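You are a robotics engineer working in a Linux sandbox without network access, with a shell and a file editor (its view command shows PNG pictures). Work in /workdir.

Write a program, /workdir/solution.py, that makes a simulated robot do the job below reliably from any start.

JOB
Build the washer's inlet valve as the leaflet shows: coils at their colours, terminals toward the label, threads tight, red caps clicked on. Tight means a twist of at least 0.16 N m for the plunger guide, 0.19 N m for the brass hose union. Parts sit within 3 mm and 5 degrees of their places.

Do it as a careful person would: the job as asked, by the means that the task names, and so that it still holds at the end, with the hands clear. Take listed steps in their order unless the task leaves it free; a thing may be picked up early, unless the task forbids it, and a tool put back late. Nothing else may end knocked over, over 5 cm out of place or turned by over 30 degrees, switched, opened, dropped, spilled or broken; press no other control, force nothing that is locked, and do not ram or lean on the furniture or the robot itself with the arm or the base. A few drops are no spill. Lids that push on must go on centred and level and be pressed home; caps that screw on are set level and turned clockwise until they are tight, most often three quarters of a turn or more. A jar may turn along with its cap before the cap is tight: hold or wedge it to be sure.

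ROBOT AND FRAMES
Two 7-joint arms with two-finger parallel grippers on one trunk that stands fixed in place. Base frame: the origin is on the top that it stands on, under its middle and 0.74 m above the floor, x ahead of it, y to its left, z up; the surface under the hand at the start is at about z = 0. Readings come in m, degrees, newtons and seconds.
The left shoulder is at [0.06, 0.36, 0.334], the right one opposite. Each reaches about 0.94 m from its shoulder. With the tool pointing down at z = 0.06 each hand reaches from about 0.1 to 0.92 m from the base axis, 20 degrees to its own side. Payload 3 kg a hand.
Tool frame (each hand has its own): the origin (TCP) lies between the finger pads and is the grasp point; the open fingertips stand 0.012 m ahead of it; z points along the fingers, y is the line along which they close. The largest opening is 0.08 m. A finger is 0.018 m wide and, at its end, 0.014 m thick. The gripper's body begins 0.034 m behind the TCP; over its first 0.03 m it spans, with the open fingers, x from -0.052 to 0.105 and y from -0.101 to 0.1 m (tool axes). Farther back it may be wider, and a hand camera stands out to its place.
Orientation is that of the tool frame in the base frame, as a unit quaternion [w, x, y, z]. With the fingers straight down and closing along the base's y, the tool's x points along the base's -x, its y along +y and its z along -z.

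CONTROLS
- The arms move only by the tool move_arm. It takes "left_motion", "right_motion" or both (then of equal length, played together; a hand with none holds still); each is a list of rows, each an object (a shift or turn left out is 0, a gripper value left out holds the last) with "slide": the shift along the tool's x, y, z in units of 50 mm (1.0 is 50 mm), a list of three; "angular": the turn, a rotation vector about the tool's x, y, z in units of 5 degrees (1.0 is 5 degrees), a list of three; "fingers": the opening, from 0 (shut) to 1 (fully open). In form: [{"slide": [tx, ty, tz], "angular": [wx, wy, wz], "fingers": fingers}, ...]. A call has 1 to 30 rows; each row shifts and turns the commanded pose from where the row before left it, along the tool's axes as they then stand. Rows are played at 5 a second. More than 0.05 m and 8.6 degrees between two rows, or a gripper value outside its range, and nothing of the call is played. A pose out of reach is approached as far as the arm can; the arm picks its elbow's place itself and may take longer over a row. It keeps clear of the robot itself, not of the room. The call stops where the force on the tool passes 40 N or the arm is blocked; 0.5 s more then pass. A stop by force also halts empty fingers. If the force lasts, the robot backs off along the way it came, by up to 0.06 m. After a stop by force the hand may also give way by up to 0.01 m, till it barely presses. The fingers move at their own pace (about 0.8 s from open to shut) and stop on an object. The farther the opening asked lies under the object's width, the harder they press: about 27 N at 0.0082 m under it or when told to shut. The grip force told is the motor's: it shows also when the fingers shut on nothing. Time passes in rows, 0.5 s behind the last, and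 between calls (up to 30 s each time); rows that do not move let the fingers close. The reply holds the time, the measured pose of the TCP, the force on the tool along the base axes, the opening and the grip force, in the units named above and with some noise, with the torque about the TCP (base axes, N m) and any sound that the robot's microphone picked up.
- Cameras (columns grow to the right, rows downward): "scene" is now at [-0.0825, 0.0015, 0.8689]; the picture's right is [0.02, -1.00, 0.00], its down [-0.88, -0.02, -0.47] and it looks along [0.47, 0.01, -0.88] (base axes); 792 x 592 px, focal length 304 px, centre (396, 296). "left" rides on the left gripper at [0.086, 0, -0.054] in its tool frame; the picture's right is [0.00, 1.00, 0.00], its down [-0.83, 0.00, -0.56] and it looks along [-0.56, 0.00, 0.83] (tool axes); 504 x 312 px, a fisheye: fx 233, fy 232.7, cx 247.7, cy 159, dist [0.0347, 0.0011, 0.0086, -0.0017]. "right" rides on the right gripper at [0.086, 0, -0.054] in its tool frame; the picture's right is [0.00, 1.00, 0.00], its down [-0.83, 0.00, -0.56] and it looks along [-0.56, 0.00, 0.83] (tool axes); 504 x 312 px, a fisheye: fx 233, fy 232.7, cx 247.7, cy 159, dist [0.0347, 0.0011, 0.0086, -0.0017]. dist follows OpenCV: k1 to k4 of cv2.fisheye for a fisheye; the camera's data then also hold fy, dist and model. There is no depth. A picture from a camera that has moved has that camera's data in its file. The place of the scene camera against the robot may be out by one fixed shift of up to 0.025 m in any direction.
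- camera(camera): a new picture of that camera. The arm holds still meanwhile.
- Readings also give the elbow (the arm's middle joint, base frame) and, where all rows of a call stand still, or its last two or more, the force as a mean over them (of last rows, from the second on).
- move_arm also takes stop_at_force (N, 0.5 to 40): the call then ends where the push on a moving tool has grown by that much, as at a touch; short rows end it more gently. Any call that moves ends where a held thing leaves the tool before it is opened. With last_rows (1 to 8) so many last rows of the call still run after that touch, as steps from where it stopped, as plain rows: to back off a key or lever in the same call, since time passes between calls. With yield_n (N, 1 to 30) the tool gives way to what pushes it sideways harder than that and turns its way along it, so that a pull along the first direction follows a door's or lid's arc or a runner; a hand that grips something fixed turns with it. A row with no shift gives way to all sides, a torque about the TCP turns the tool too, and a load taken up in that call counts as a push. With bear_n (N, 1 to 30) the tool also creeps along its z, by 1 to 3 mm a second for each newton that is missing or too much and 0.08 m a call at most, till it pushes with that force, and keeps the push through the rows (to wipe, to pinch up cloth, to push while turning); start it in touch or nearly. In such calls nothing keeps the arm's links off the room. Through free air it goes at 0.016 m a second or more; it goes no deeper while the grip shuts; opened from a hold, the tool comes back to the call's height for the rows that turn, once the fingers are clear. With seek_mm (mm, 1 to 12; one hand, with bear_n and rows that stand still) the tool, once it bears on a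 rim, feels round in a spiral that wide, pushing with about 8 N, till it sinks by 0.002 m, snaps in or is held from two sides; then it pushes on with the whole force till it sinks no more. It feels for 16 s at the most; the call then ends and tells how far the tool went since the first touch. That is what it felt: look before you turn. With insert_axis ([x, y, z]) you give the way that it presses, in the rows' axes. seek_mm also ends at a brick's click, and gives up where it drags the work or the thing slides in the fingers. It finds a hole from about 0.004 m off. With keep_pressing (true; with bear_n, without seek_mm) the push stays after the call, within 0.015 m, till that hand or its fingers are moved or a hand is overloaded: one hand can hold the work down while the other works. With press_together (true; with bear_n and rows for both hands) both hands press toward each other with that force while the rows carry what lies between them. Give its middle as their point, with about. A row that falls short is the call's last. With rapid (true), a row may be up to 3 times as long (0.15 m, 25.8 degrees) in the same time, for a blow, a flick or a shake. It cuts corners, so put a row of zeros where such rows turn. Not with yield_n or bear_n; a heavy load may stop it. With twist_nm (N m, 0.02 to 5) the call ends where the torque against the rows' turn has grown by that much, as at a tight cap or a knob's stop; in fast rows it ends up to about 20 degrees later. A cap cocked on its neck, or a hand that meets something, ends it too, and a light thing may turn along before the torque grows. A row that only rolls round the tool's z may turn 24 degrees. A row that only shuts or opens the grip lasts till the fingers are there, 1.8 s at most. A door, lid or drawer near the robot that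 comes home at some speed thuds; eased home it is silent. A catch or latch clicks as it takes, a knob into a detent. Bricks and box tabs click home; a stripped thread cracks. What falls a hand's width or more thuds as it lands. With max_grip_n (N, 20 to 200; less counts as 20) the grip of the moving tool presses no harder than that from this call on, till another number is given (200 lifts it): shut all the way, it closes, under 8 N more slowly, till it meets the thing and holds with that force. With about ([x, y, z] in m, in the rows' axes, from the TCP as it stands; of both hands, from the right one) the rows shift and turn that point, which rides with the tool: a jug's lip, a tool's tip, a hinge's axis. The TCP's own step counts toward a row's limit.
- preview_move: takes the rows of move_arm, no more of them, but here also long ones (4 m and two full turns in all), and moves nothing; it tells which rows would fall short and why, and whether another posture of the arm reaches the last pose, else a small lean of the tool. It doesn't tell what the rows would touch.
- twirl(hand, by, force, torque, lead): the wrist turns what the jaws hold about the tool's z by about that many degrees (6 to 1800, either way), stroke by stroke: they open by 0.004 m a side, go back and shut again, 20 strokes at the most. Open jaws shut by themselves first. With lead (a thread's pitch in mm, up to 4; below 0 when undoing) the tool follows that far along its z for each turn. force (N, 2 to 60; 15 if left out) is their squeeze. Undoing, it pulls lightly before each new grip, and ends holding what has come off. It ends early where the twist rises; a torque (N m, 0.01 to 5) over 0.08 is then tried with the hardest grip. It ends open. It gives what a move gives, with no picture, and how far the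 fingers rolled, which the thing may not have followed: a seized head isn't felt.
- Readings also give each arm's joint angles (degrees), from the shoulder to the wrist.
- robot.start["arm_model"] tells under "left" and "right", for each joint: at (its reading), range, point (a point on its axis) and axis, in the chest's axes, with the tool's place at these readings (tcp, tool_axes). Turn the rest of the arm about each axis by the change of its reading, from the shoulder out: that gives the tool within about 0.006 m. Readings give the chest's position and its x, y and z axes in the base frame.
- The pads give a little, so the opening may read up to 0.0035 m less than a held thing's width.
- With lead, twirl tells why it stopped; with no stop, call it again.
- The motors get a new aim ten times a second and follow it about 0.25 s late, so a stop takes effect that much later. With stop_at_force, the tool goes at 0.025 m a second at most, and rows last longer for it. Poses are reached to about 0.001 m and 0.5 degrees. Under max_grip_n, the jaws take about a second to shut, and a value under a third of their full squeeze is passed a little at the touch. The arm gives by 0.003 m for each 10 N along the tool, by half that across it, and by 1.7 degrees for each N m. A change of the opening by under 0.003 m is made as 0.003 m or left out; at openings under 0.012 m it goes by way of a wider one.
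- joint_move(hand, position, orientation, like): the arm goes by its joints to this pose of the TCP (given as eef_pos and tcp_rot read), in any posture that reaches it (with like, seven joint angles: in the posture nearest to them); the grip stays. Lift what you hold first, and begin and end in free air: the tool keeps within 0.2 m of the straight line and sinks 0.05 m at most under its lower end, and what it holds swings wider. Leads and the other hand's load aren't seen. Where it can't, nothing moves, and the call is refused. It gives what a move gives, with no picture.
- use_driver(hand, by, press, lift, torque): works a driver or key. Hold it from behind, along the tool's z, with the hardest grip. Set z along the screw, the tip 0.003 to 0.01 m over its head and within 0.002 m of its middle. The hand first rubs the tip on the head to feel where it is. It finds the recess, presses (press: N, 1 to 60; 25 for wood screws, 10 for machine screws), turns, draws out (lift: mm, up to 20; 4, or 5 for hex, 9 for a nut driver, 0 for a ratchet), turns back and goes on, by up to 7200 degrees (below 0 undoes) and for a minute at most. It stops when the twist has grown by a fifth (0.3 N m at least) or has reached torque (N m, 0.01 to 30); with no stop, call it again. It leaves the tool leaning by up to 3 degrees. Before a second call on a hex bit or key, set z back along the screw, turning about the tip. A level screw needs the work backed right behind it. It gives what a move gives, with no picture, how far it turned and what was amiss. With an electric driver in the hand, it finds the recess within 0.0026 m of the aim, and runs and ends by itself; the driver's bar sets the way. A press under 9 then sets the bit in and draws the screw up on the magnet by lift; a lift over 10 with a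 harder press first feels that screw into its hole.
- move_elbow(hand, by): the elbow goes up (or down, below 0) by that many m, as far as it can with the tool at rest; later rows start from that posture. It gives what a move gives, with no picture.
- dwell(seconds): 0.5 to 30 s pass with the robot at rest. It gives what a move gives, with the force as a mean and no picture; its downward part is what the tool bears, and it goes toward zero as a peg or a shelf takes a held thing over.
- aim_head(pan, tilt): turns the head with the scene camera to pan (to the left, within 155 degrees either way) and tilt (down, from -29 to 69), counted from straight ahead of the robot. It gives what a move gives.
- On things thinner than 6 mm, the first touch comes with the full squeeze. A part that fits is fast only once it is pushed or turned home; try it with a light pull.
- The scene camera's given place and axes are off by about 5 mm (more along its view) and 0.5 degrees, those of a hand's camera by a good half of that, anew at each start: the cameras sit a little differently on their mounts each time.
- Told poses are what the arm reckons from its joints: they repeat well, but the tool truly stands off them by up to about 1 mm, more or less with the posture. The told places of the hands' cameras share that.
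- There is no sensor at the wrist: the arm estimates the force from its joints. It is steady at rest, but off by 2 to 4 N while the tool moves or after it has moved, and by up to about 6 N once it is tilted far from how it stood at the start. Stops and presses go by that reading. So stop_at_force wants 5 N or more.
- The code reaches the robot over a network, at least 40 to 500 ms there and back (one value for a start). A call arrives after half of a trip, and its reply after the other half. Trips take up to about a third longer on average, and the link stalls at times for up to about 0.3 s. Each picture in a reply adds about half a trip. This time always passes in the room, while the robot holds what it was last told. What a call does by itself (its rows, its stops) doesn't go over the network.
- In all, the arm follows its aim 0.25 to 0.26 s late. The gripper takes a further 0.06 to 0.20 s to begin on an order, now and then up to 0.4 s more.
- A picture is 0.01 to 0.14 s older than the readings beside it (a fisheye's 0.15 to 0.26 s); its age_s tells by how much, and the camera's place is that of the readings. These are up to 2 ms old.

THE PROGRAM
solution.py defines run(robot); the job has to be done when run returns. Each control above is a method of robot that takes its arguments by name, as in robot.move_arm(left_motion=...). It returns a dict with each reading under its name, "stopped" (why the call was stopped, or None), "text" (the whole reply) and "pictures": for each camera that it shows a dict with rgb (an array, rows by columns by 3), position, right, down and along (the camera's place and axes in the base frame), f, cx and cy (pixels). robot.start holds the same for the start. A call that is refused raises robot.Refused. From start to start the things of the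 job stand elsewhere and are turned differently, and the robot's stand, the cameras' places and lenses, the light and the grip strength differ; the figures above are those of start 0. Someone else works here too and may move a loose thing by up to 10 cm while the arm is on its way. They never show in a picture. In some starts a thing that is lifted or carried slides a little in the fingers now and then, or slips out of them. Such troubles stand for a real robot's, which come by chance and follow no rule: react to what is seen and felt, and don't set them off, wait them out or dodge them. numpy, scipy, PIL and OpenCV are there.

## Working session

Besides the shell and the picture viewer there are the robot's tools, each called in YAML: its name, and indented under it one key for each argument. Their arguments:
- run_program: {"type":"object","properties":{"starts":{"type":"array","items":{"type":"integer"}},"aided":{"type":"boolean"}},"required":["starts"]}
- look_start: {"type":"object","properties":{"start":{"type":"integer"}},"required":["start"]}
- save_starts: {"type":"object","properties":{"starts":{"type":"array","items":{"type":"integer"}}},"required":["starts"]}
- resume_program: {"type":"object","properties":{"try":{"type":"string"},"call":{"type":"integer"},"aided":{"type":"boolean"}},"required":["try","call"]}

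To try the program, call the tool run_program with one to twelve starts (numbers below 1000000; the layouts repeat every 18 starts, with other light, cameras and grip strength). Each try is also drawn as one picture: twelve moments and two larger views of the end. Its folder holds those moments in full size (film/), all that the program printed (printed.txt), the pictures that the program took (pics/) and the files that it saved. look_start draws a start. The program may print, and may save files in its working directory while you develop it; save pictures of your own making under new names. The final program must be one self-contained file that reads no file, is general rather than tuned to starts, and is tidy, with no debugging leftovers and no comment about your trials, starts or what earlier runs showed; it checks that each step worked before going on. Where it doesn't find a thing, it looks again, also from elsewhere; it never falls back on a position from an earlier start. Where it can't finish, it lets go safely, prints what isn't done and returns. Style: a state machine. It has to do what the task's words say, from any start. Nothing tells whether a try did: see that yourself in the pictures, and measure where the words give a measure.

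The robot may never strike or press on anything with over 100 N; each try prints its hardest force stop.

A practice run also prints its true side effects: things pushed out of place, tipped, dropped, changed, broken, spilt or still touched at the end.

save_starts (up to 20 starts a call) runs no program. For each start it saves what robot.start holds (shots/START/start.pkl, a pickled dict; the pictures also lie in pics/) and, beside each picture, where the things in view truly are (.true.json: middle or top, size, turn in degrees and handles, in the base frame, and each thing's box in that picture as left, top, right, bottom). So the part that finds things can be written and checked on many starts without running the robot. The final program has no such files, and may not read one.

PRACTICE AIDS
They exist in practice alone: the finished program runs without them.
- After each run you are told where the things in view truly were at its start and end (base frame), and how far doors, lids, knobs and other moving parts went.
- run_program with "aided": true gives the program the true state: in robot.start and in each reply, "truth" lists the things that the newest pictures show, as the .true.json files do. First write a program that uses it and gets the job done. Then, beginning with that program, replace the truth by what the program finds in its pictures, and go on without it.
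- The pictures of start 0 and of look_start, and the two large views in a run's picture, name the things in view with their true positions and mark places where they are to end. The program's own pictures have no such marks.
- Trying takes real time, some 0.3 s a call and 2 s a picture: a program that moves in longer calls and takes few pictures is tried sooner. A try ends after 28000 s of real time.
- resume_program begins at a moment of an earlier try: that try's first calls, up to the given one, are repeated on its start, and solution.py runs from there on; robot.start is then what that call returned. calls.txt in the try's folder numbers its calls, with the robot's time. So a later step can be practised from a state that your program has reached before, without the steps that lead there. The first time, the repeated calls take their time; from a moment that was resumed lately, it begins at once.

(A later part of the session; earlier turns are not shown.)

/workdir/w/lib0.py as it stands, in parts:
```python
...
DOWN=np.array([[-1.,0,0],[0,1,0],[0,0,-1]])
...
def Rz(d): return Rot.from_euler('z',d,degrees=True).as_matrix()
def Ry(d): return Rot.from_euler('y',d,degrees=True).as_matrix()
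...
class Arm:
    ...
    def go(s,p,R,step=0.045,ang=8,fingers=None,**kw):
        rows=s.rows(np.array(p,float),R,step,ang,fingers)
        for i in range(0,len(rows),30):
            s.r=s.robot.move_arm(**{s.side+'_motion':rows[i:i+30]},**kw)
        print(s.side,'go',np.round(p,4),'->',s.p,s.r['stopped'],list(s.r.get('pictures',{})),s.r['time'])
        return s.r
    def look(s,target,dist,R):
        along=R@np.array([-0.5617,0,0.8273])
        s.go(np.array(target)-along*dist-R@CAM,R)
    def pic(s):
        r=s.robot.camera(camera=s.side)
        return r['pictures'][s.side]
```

View /workdir/w/lf_all.png

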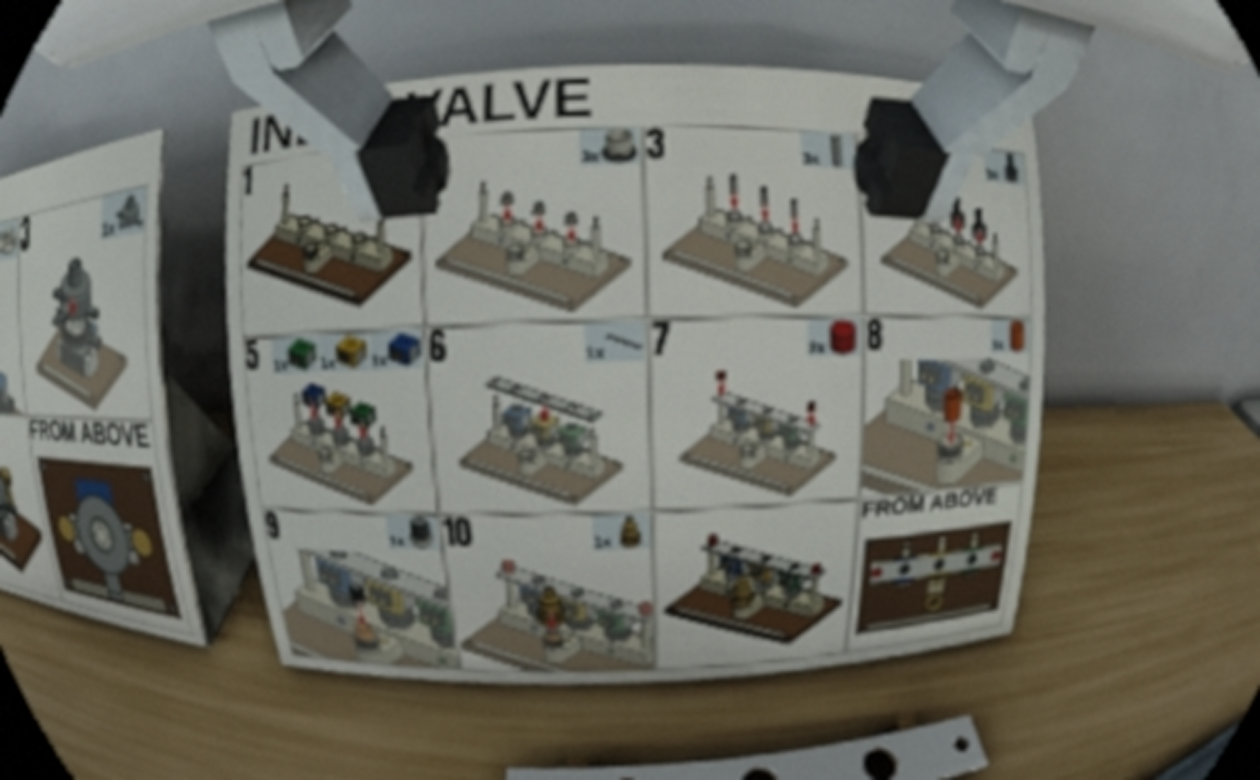

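View /workdir/w/lf0.png

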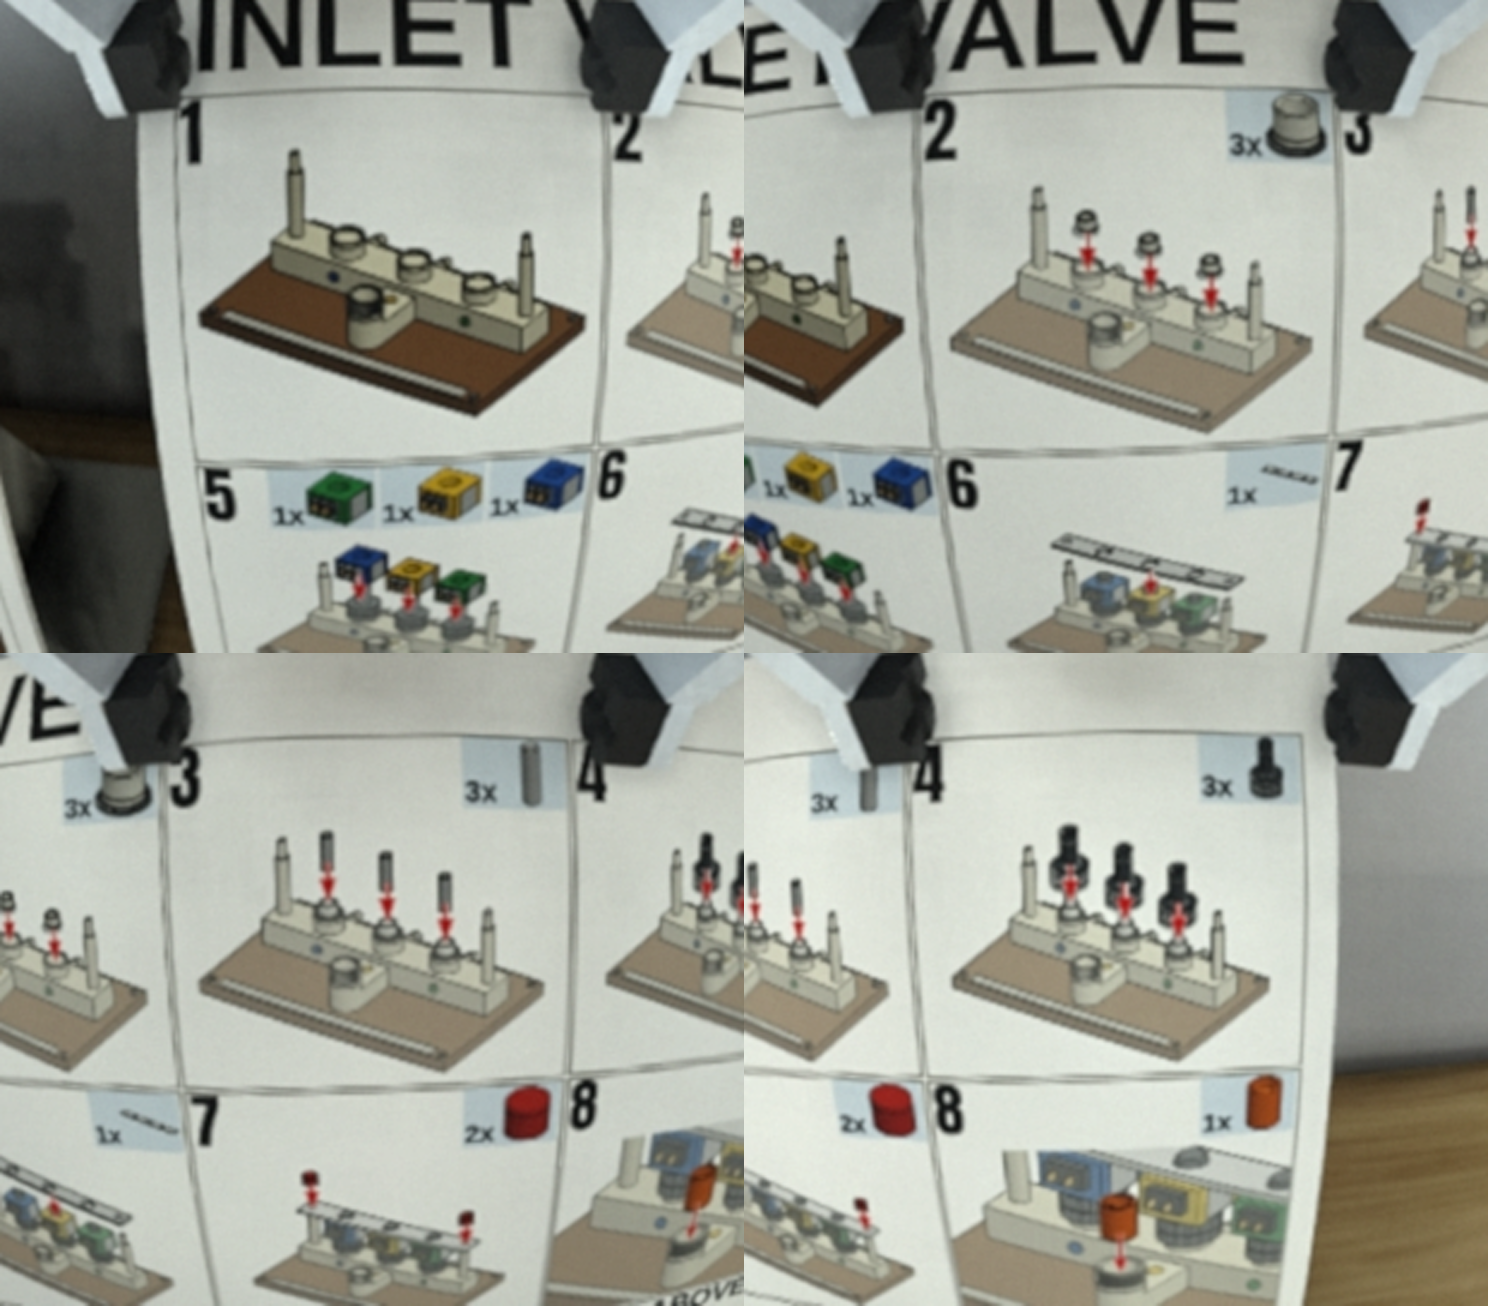

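View /workdir/w/lf1.png

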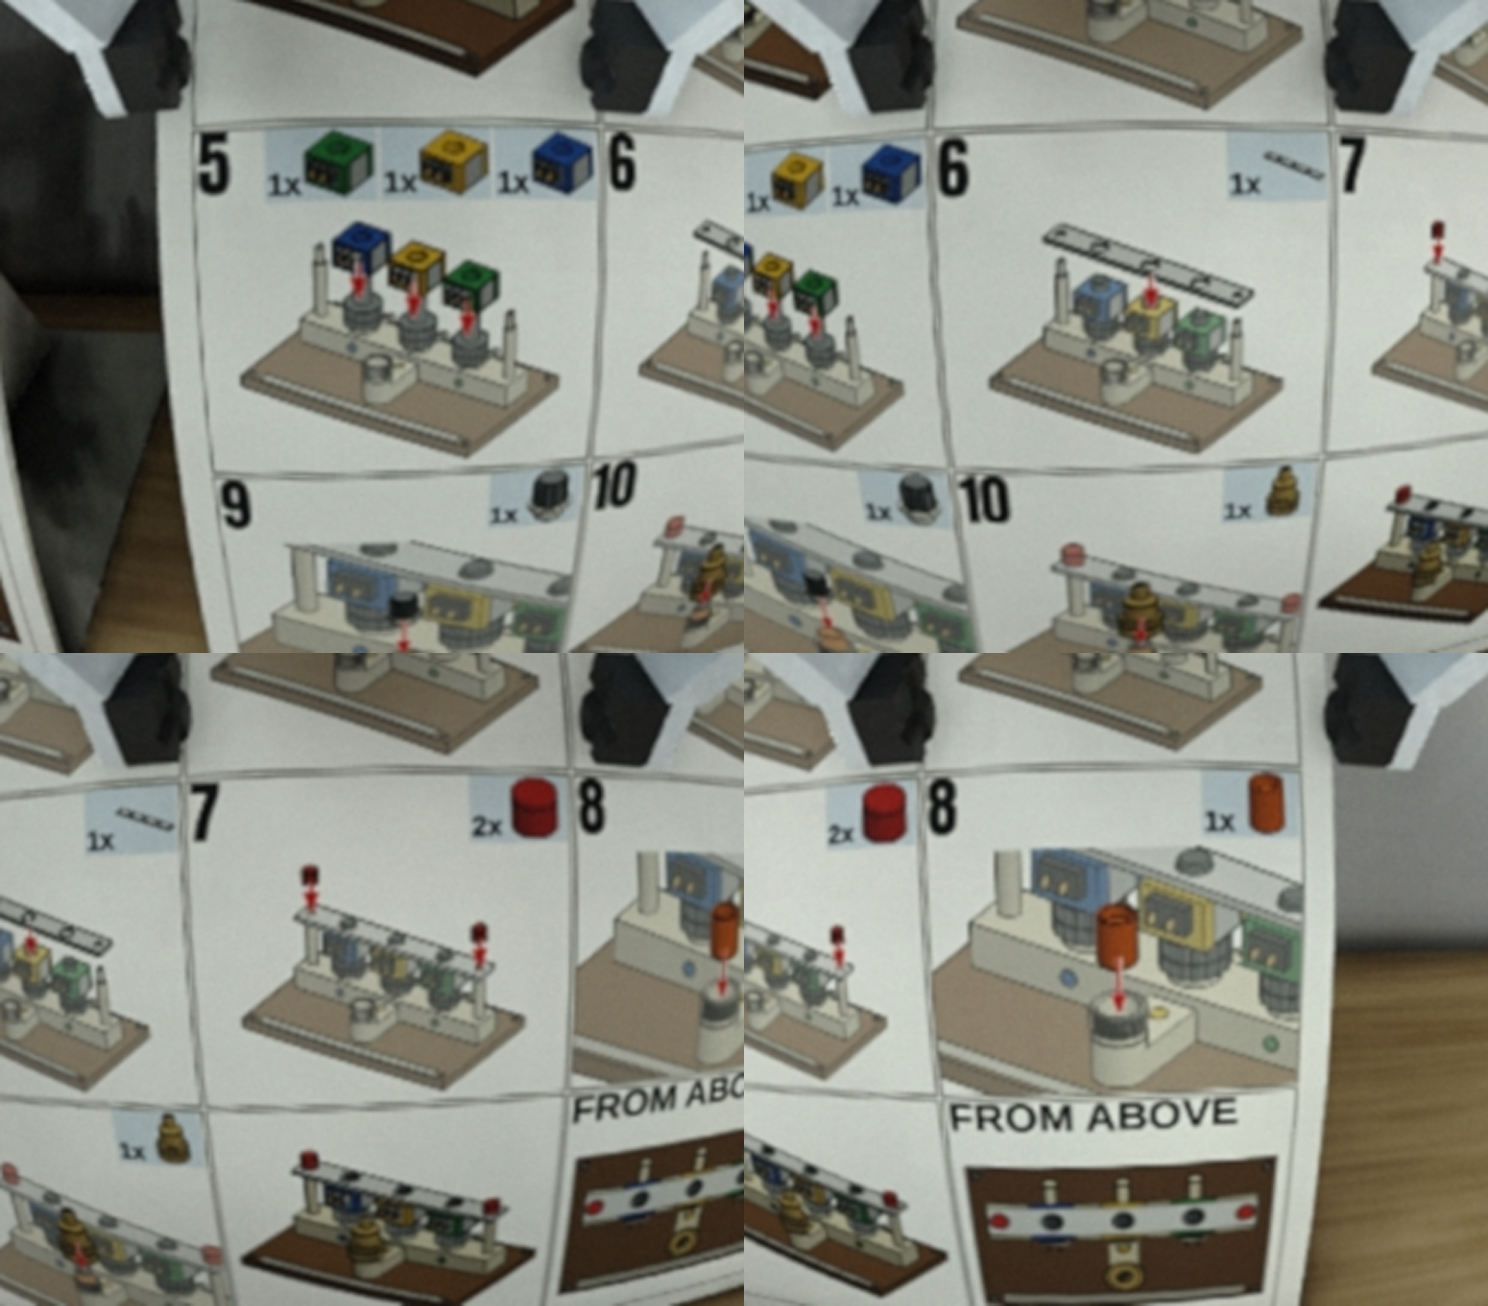

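View /workdir/w/lf2.png

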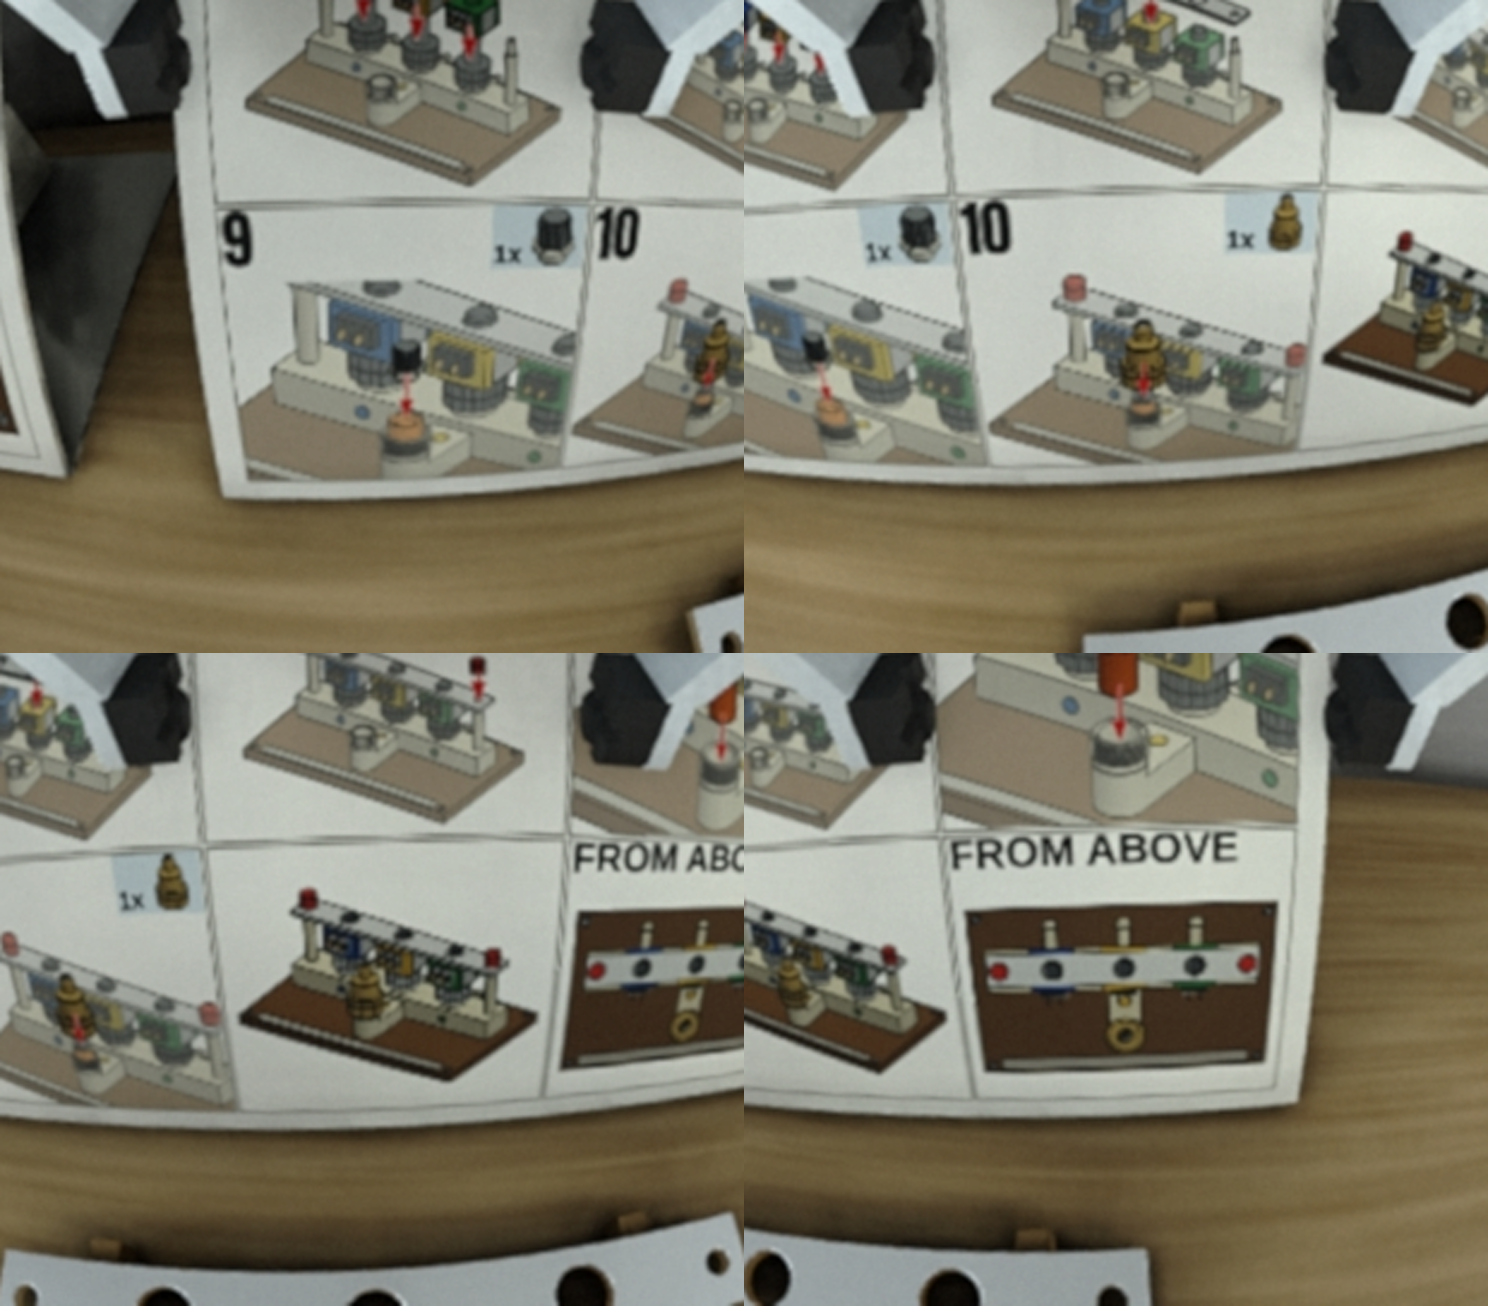

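```bash
cd /workdir; cat w/lib0.py > solution.py; cat >> solution.py <<'E'
def run(robot):
    L=Arm(robot,'left');Rr=Arm(robot,'right')
    L.go([0.4,0.1,0.3],DOWN)
    c=np.array([0.36,0.035,0.04])
    V=Ry(34)@DOWN   # camera looks straight down
    def shot(A,name,t,d,R):
        A.look(t,d,R);p=A.pic();print('PIC',name)
    shot(L,'valve far',c,0.30,DOWN)
    shot(L,'valve top',c,0.26,V)
    for u in (0.07,0,-0.07):
        shot(L,'valve top near',c+[0,u,0],0.17,V)
    for u in (0.07,0,-0.07):
        shot(L,'valve near',c+[0,u,0],0.16,DOWN)
    L.go([0.36,0.035,0.2],DOWN)
    for u in (0.06,-0.06):
        shot(L,'valve low',c+[-0.03,u,0],0.17,Ry(-30)@DOWN)
    L.go([0.36,0.035,0.2],DOWN)
    shot(L,'valve side',c,0.19,Rz(-90)@DOWN)
    L.go([0.36,0.1,0.2],DOWN)
    t=np.array([0.27,0.225,0.02])
    shot(L,'tray top',t,0.26,V)
    shot(L,'tray',t,0.24,DOWN)
    for x in (0.33,0.22):
        shot(L,'tray near',[x,0.225,0.02],0.16,V)
    L.go([0.3,0.22,0.2],DOWN)
    for x in (0.33,0.22):
        shot(L,'tray side',[x,0.225,0.02],0.15,Rz(90)@Ry(-25)@DOWN)
    L.go([0.4,0.3,0.25],DOWN)
    t=np.array([0.29,-0.24,0.02])
    shot(Rr,'tray top',t,0.26,V)
    shot(Rr,'tray',t,0.24,DOWN)
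    for x in (0.36,0.23):
        shot(Rr,'tray near',[x,-0.24,0.03],0.17,V)
    Rr.go([0.3,-0.24,0.2],DOWN)
    for x in (0.36,0.23):
        shot(Rr,'tray side',[x,-0.24,0.04],0.16,Rz(-90)@Ry(-25)@DOWN)
    Rr.go([0.3,-0.24,0.2],DOWN)
    shot(Rr,'tray low',[0.22,-0.25,0.04],0.15,Ry(-20)@DOWN)
    Rr.go([0.4,-0.3,0.25],DOWN)
    robot.camera(camera='scene')
E
```

```text
(no output)
```

run_program:
  starts: [9]

```text
start 9: the program ran to its end; ended at 85 s after 58 calls; force stops 0; side effects: none; picture: runs/004_start9/film.png
truly, at the start (base frame, m): rubber diaphragm middle [0.155, 0.25, 0.011], turned 94.0 degrees; blue coil middle [0.276, -0.274, 0.017], turned -75.0 degrees; rubber diaphragm middle [0.201, 0.253, 0.011], turned 94.0 degrees; yellow coil middle [0.351, -0.262, 0.017], turned -89.0 degrees; rubber diaphragm middle [0.247, 0.256, 0.011], turned 94.0 degrees; green coil middle [0.201, -0.283, 0.017], turned -79.0 degrees; clamp bar middle [0.461, 0.037, 0.017], turned -87.0 degrees; flow limiter middle [0.299, 0.26, 0.017], turned 94.0 degrees; mesh strainer middle [0.349, 0.197, 0.015], turned 94.0 degrees; plunger guide middle [0.189, -0.218, 0.033], turned 97.0 degrees; plunger guide middle [0.254, -0.21, 0.033], turned 97.0 degrees; plunger guide middle [0.32, -0.202, 0.033], turned 97.0 degrees; push cap middle [0.387, -0.193, 0.012], turned 97.0 degrees; push cap middle [0.403, -0.252, 0.012], turned 97.0 degrees; brass hose union middle [0.351, 0.263, 0.032], turned 94.0 degrees; inlet valve leaflet middle [0.619, 0.085, 0.133], turned -88.0 degrees
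truly, at the end (base frame, m): rubber diaphragm middle [0.155, 0.25, 0.011], turned 94.0 degrees; steel plunger middle [0.179, 0.185, 0.021], turned 94.0 degrees; blue coil middle [0.276, -0.274, 0.017], turned -75.0 degrees; rubber diaphragm middle [0.201, 0.253, 0.011], turned 94.0 degrees; steel plunger middle [0.229, 0.189, 0.021], turned 94.0 degrees; yellow coil middle [0.351, -0.262, 0.017], turned -89.0 degrees; rubber diaphragm middle [0.247, 0.256, 0.011], turned 94.0 degrees; steel plunger middle [0.279, 0.192, 0.021], turned 94.0 degrees; green coil middle [0.201, -0.283, 0.017], turned -79.0 degrees; clamp bar middle [0.461, 0.037, 0.017], turned -87.0 degrees; flow limiter middle [0.299, 0.26, 0.017], turned 94.0 degrees; mesh strainer middle [0.349, 0.197, 0.015], turned 94.0 degrees; plunger guide middle [0.189, -0.218, 0.033], turned 97.0 degrees; plunger guide middle [0.254, -0.21, 0.033], turned 97.0 degrees; plunger guide middle [0.32, -0.202, 0.033], turned 97.0 degrees; push cap middle [0.387, -0.193, 0.012], turned 97.0 degrees
0.0342 0.2059] None [] 6.2
PIC valve top
left go [0.4006 0.105  0.1171] -> [0.4006 0.1052 0.1174] None [] 8.3
PIC valve top near
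left go [0.4006 0.035  0.1171] -> [0.3999 0.0348 0.1176] None [] 10.1
PIC valve top near
left go [ 0.4006 -0.035   0.1171] -> [ 0.4009 -0.0355  0.1169] None [] 12.0
PIC valve top near
left go [0.3561 0.105  0.1184] -> [0.3565 0.1055 0.1172] None [] 14.5
PIC valve near
left go [0.3561 0.035  0.1184] -> [0.3561 0.0346 0.118 ] None [] 16.3
PIC valve near
left go [ 0.3561 -0.035   0.1184] -> [ 0.3553 -0.0353  0.1188] None [] 18.2
PIC valve near
left go [0.36  0.035 0.2  ] -> [0.3602 0.0366 0.1992] None [] 20.2
left go [0.2785 0.095  0.1103] -> [0.2788 0.0955 0.1118] None [] 24.0
PIC valve low
left go [ 0.2785 -0.025   0.1103] -> [ 0.2785 -0.0257  0.1089] None [] 27.2
PIC valve low
left go [0.36  0.035 0.2  ] -> [0.3601 0.0348 0.1999] None [] 29.4
left go [0.36   0.0557 0.1432] -> [0.3596 0.0554 0.1441] None [] 32.7
PIC valve side
left go [0.36 0.1  0.2 ] -> [0.3598 0.1008 0.2006] None [] 36.6
left go [0.3103 0.225  0.1871] -> [0.3111 0.2247 0.1868] None [] 38.5
PIC tray top
left go [0.2212 0.225  0.1646] -> [0.2451 0.2246 0.1703] None [] 40.9
PIC tray
left go [0.3706 0.225  0.0871] -> [0.2917 0.2249 0.1386] None [] 42.9
PIC tray near
left go [0.2606 0.225  0.0871] -> [0.2603 0.2246 0.087 ] None [] 45.1
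PIC tray near
left go [0.3  0.22 0.2 ] -> [0.2997 0.2193 0.2003] None [] 47.6
left go [0.33   0.197  0.0843] -> [0.3295 0.1973 0.0836] None [] 51.5
PIC tray side
left go [0.22   0.197  0.0843] -> [0.2201 0.1972 0.0848] None [] 53.7
PIC tray side
left go [0.4  0.3  0.25] -> [0.4001 0.2994 0.2499] None [] 57.6
right go [ 0.3303 -0.24    0.1871] -> [ 0.3299 -0.2403  0.1872] None [] 59.4
PIC tray top
right go [ 0.2412 -0.24    0.1646] -> [ 0.2581 -0.2394  0.1691] None [] 64.2
PIC tray
right go [ 0.4006 -0.24    0.1071] -> [ 0.2685 -0.24    0.1646] None [] 65.9
PIC tray near
right go [ 0.2706 -0.24    0.1071] -> [ 0.2706 -0.2399  0.1063] None [] 68.8
PIC tray near
right go [ 0.3  -0.24  0.2 ] -> [ 0.2991 -0.2398  0.2008] None [] 71.2
right go [ 0.36   -0.2034  0.1094] -> [ 0.3603 -0.2042  0.1089] None [] 75.0
PIC tray side
right go [ 0.23   -0.2034  0.1094] -> [ 0.2301 -0.2028  0.1103] None [] 77.0
PIC tray side
right go [ 0.3  -0.24  0.2 ] -> [ 0.3002 -0.2406  0.1999] None [] 80.8
right go [ 0.1977 -0.25    0.1065] -> [ 0.2883 -0.2406  0.189 ] None [] 82.2
PIC tray low
right go [ 0.4  -0.3   0.25] -> [ 0.3092 -0.2522  0.2   ] None [] 83.8
```

```bash
cd /workdir; cat > w/mont.py <<'E'
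import cv2,glob,numpy as np,sys
def mont(fs,out,cols=2,s=1.5,gain=1.3,flip=True):
    t=[]
    for f in fs:
        i=cv2.imread(f) if isinstance(f,str) else f
        if flip: i=i[::-1,::-1]
        i=cv2.resize(np.clip(i*gain,0,255).astype(np.uint8),None,fx=s,fy=s,interpolation=cv2.INTER_CUBIC)
        if isinstance(f,str): cv2.putText(i,f.split('/')[-1],(5,15),0,0.5,(0,255,255),1)
        t.append(i)
    while len(t)%cols: t.append(t[0]*0)
    cv2.imwrite(out,np.vstack([np.hstack(t[i:i+cols]) for i in range(0,len(t),cols)]))
E
python3 - <<'E'
import sys;sys.path.insert(0,'w')
from mont import *
fs=[f for f in sorted(glob.glob('runs/004_start9/pics/0*.png'))[3:] if 'scene' not in f]
print(len(fs))
mont(fs[:6],'w/a.png');mont(fs[6:12],'w/b.png');mont(fs[12:18],'w/c.png');mont(fs[18:],'w/d.png')
E
```

```text
24
```

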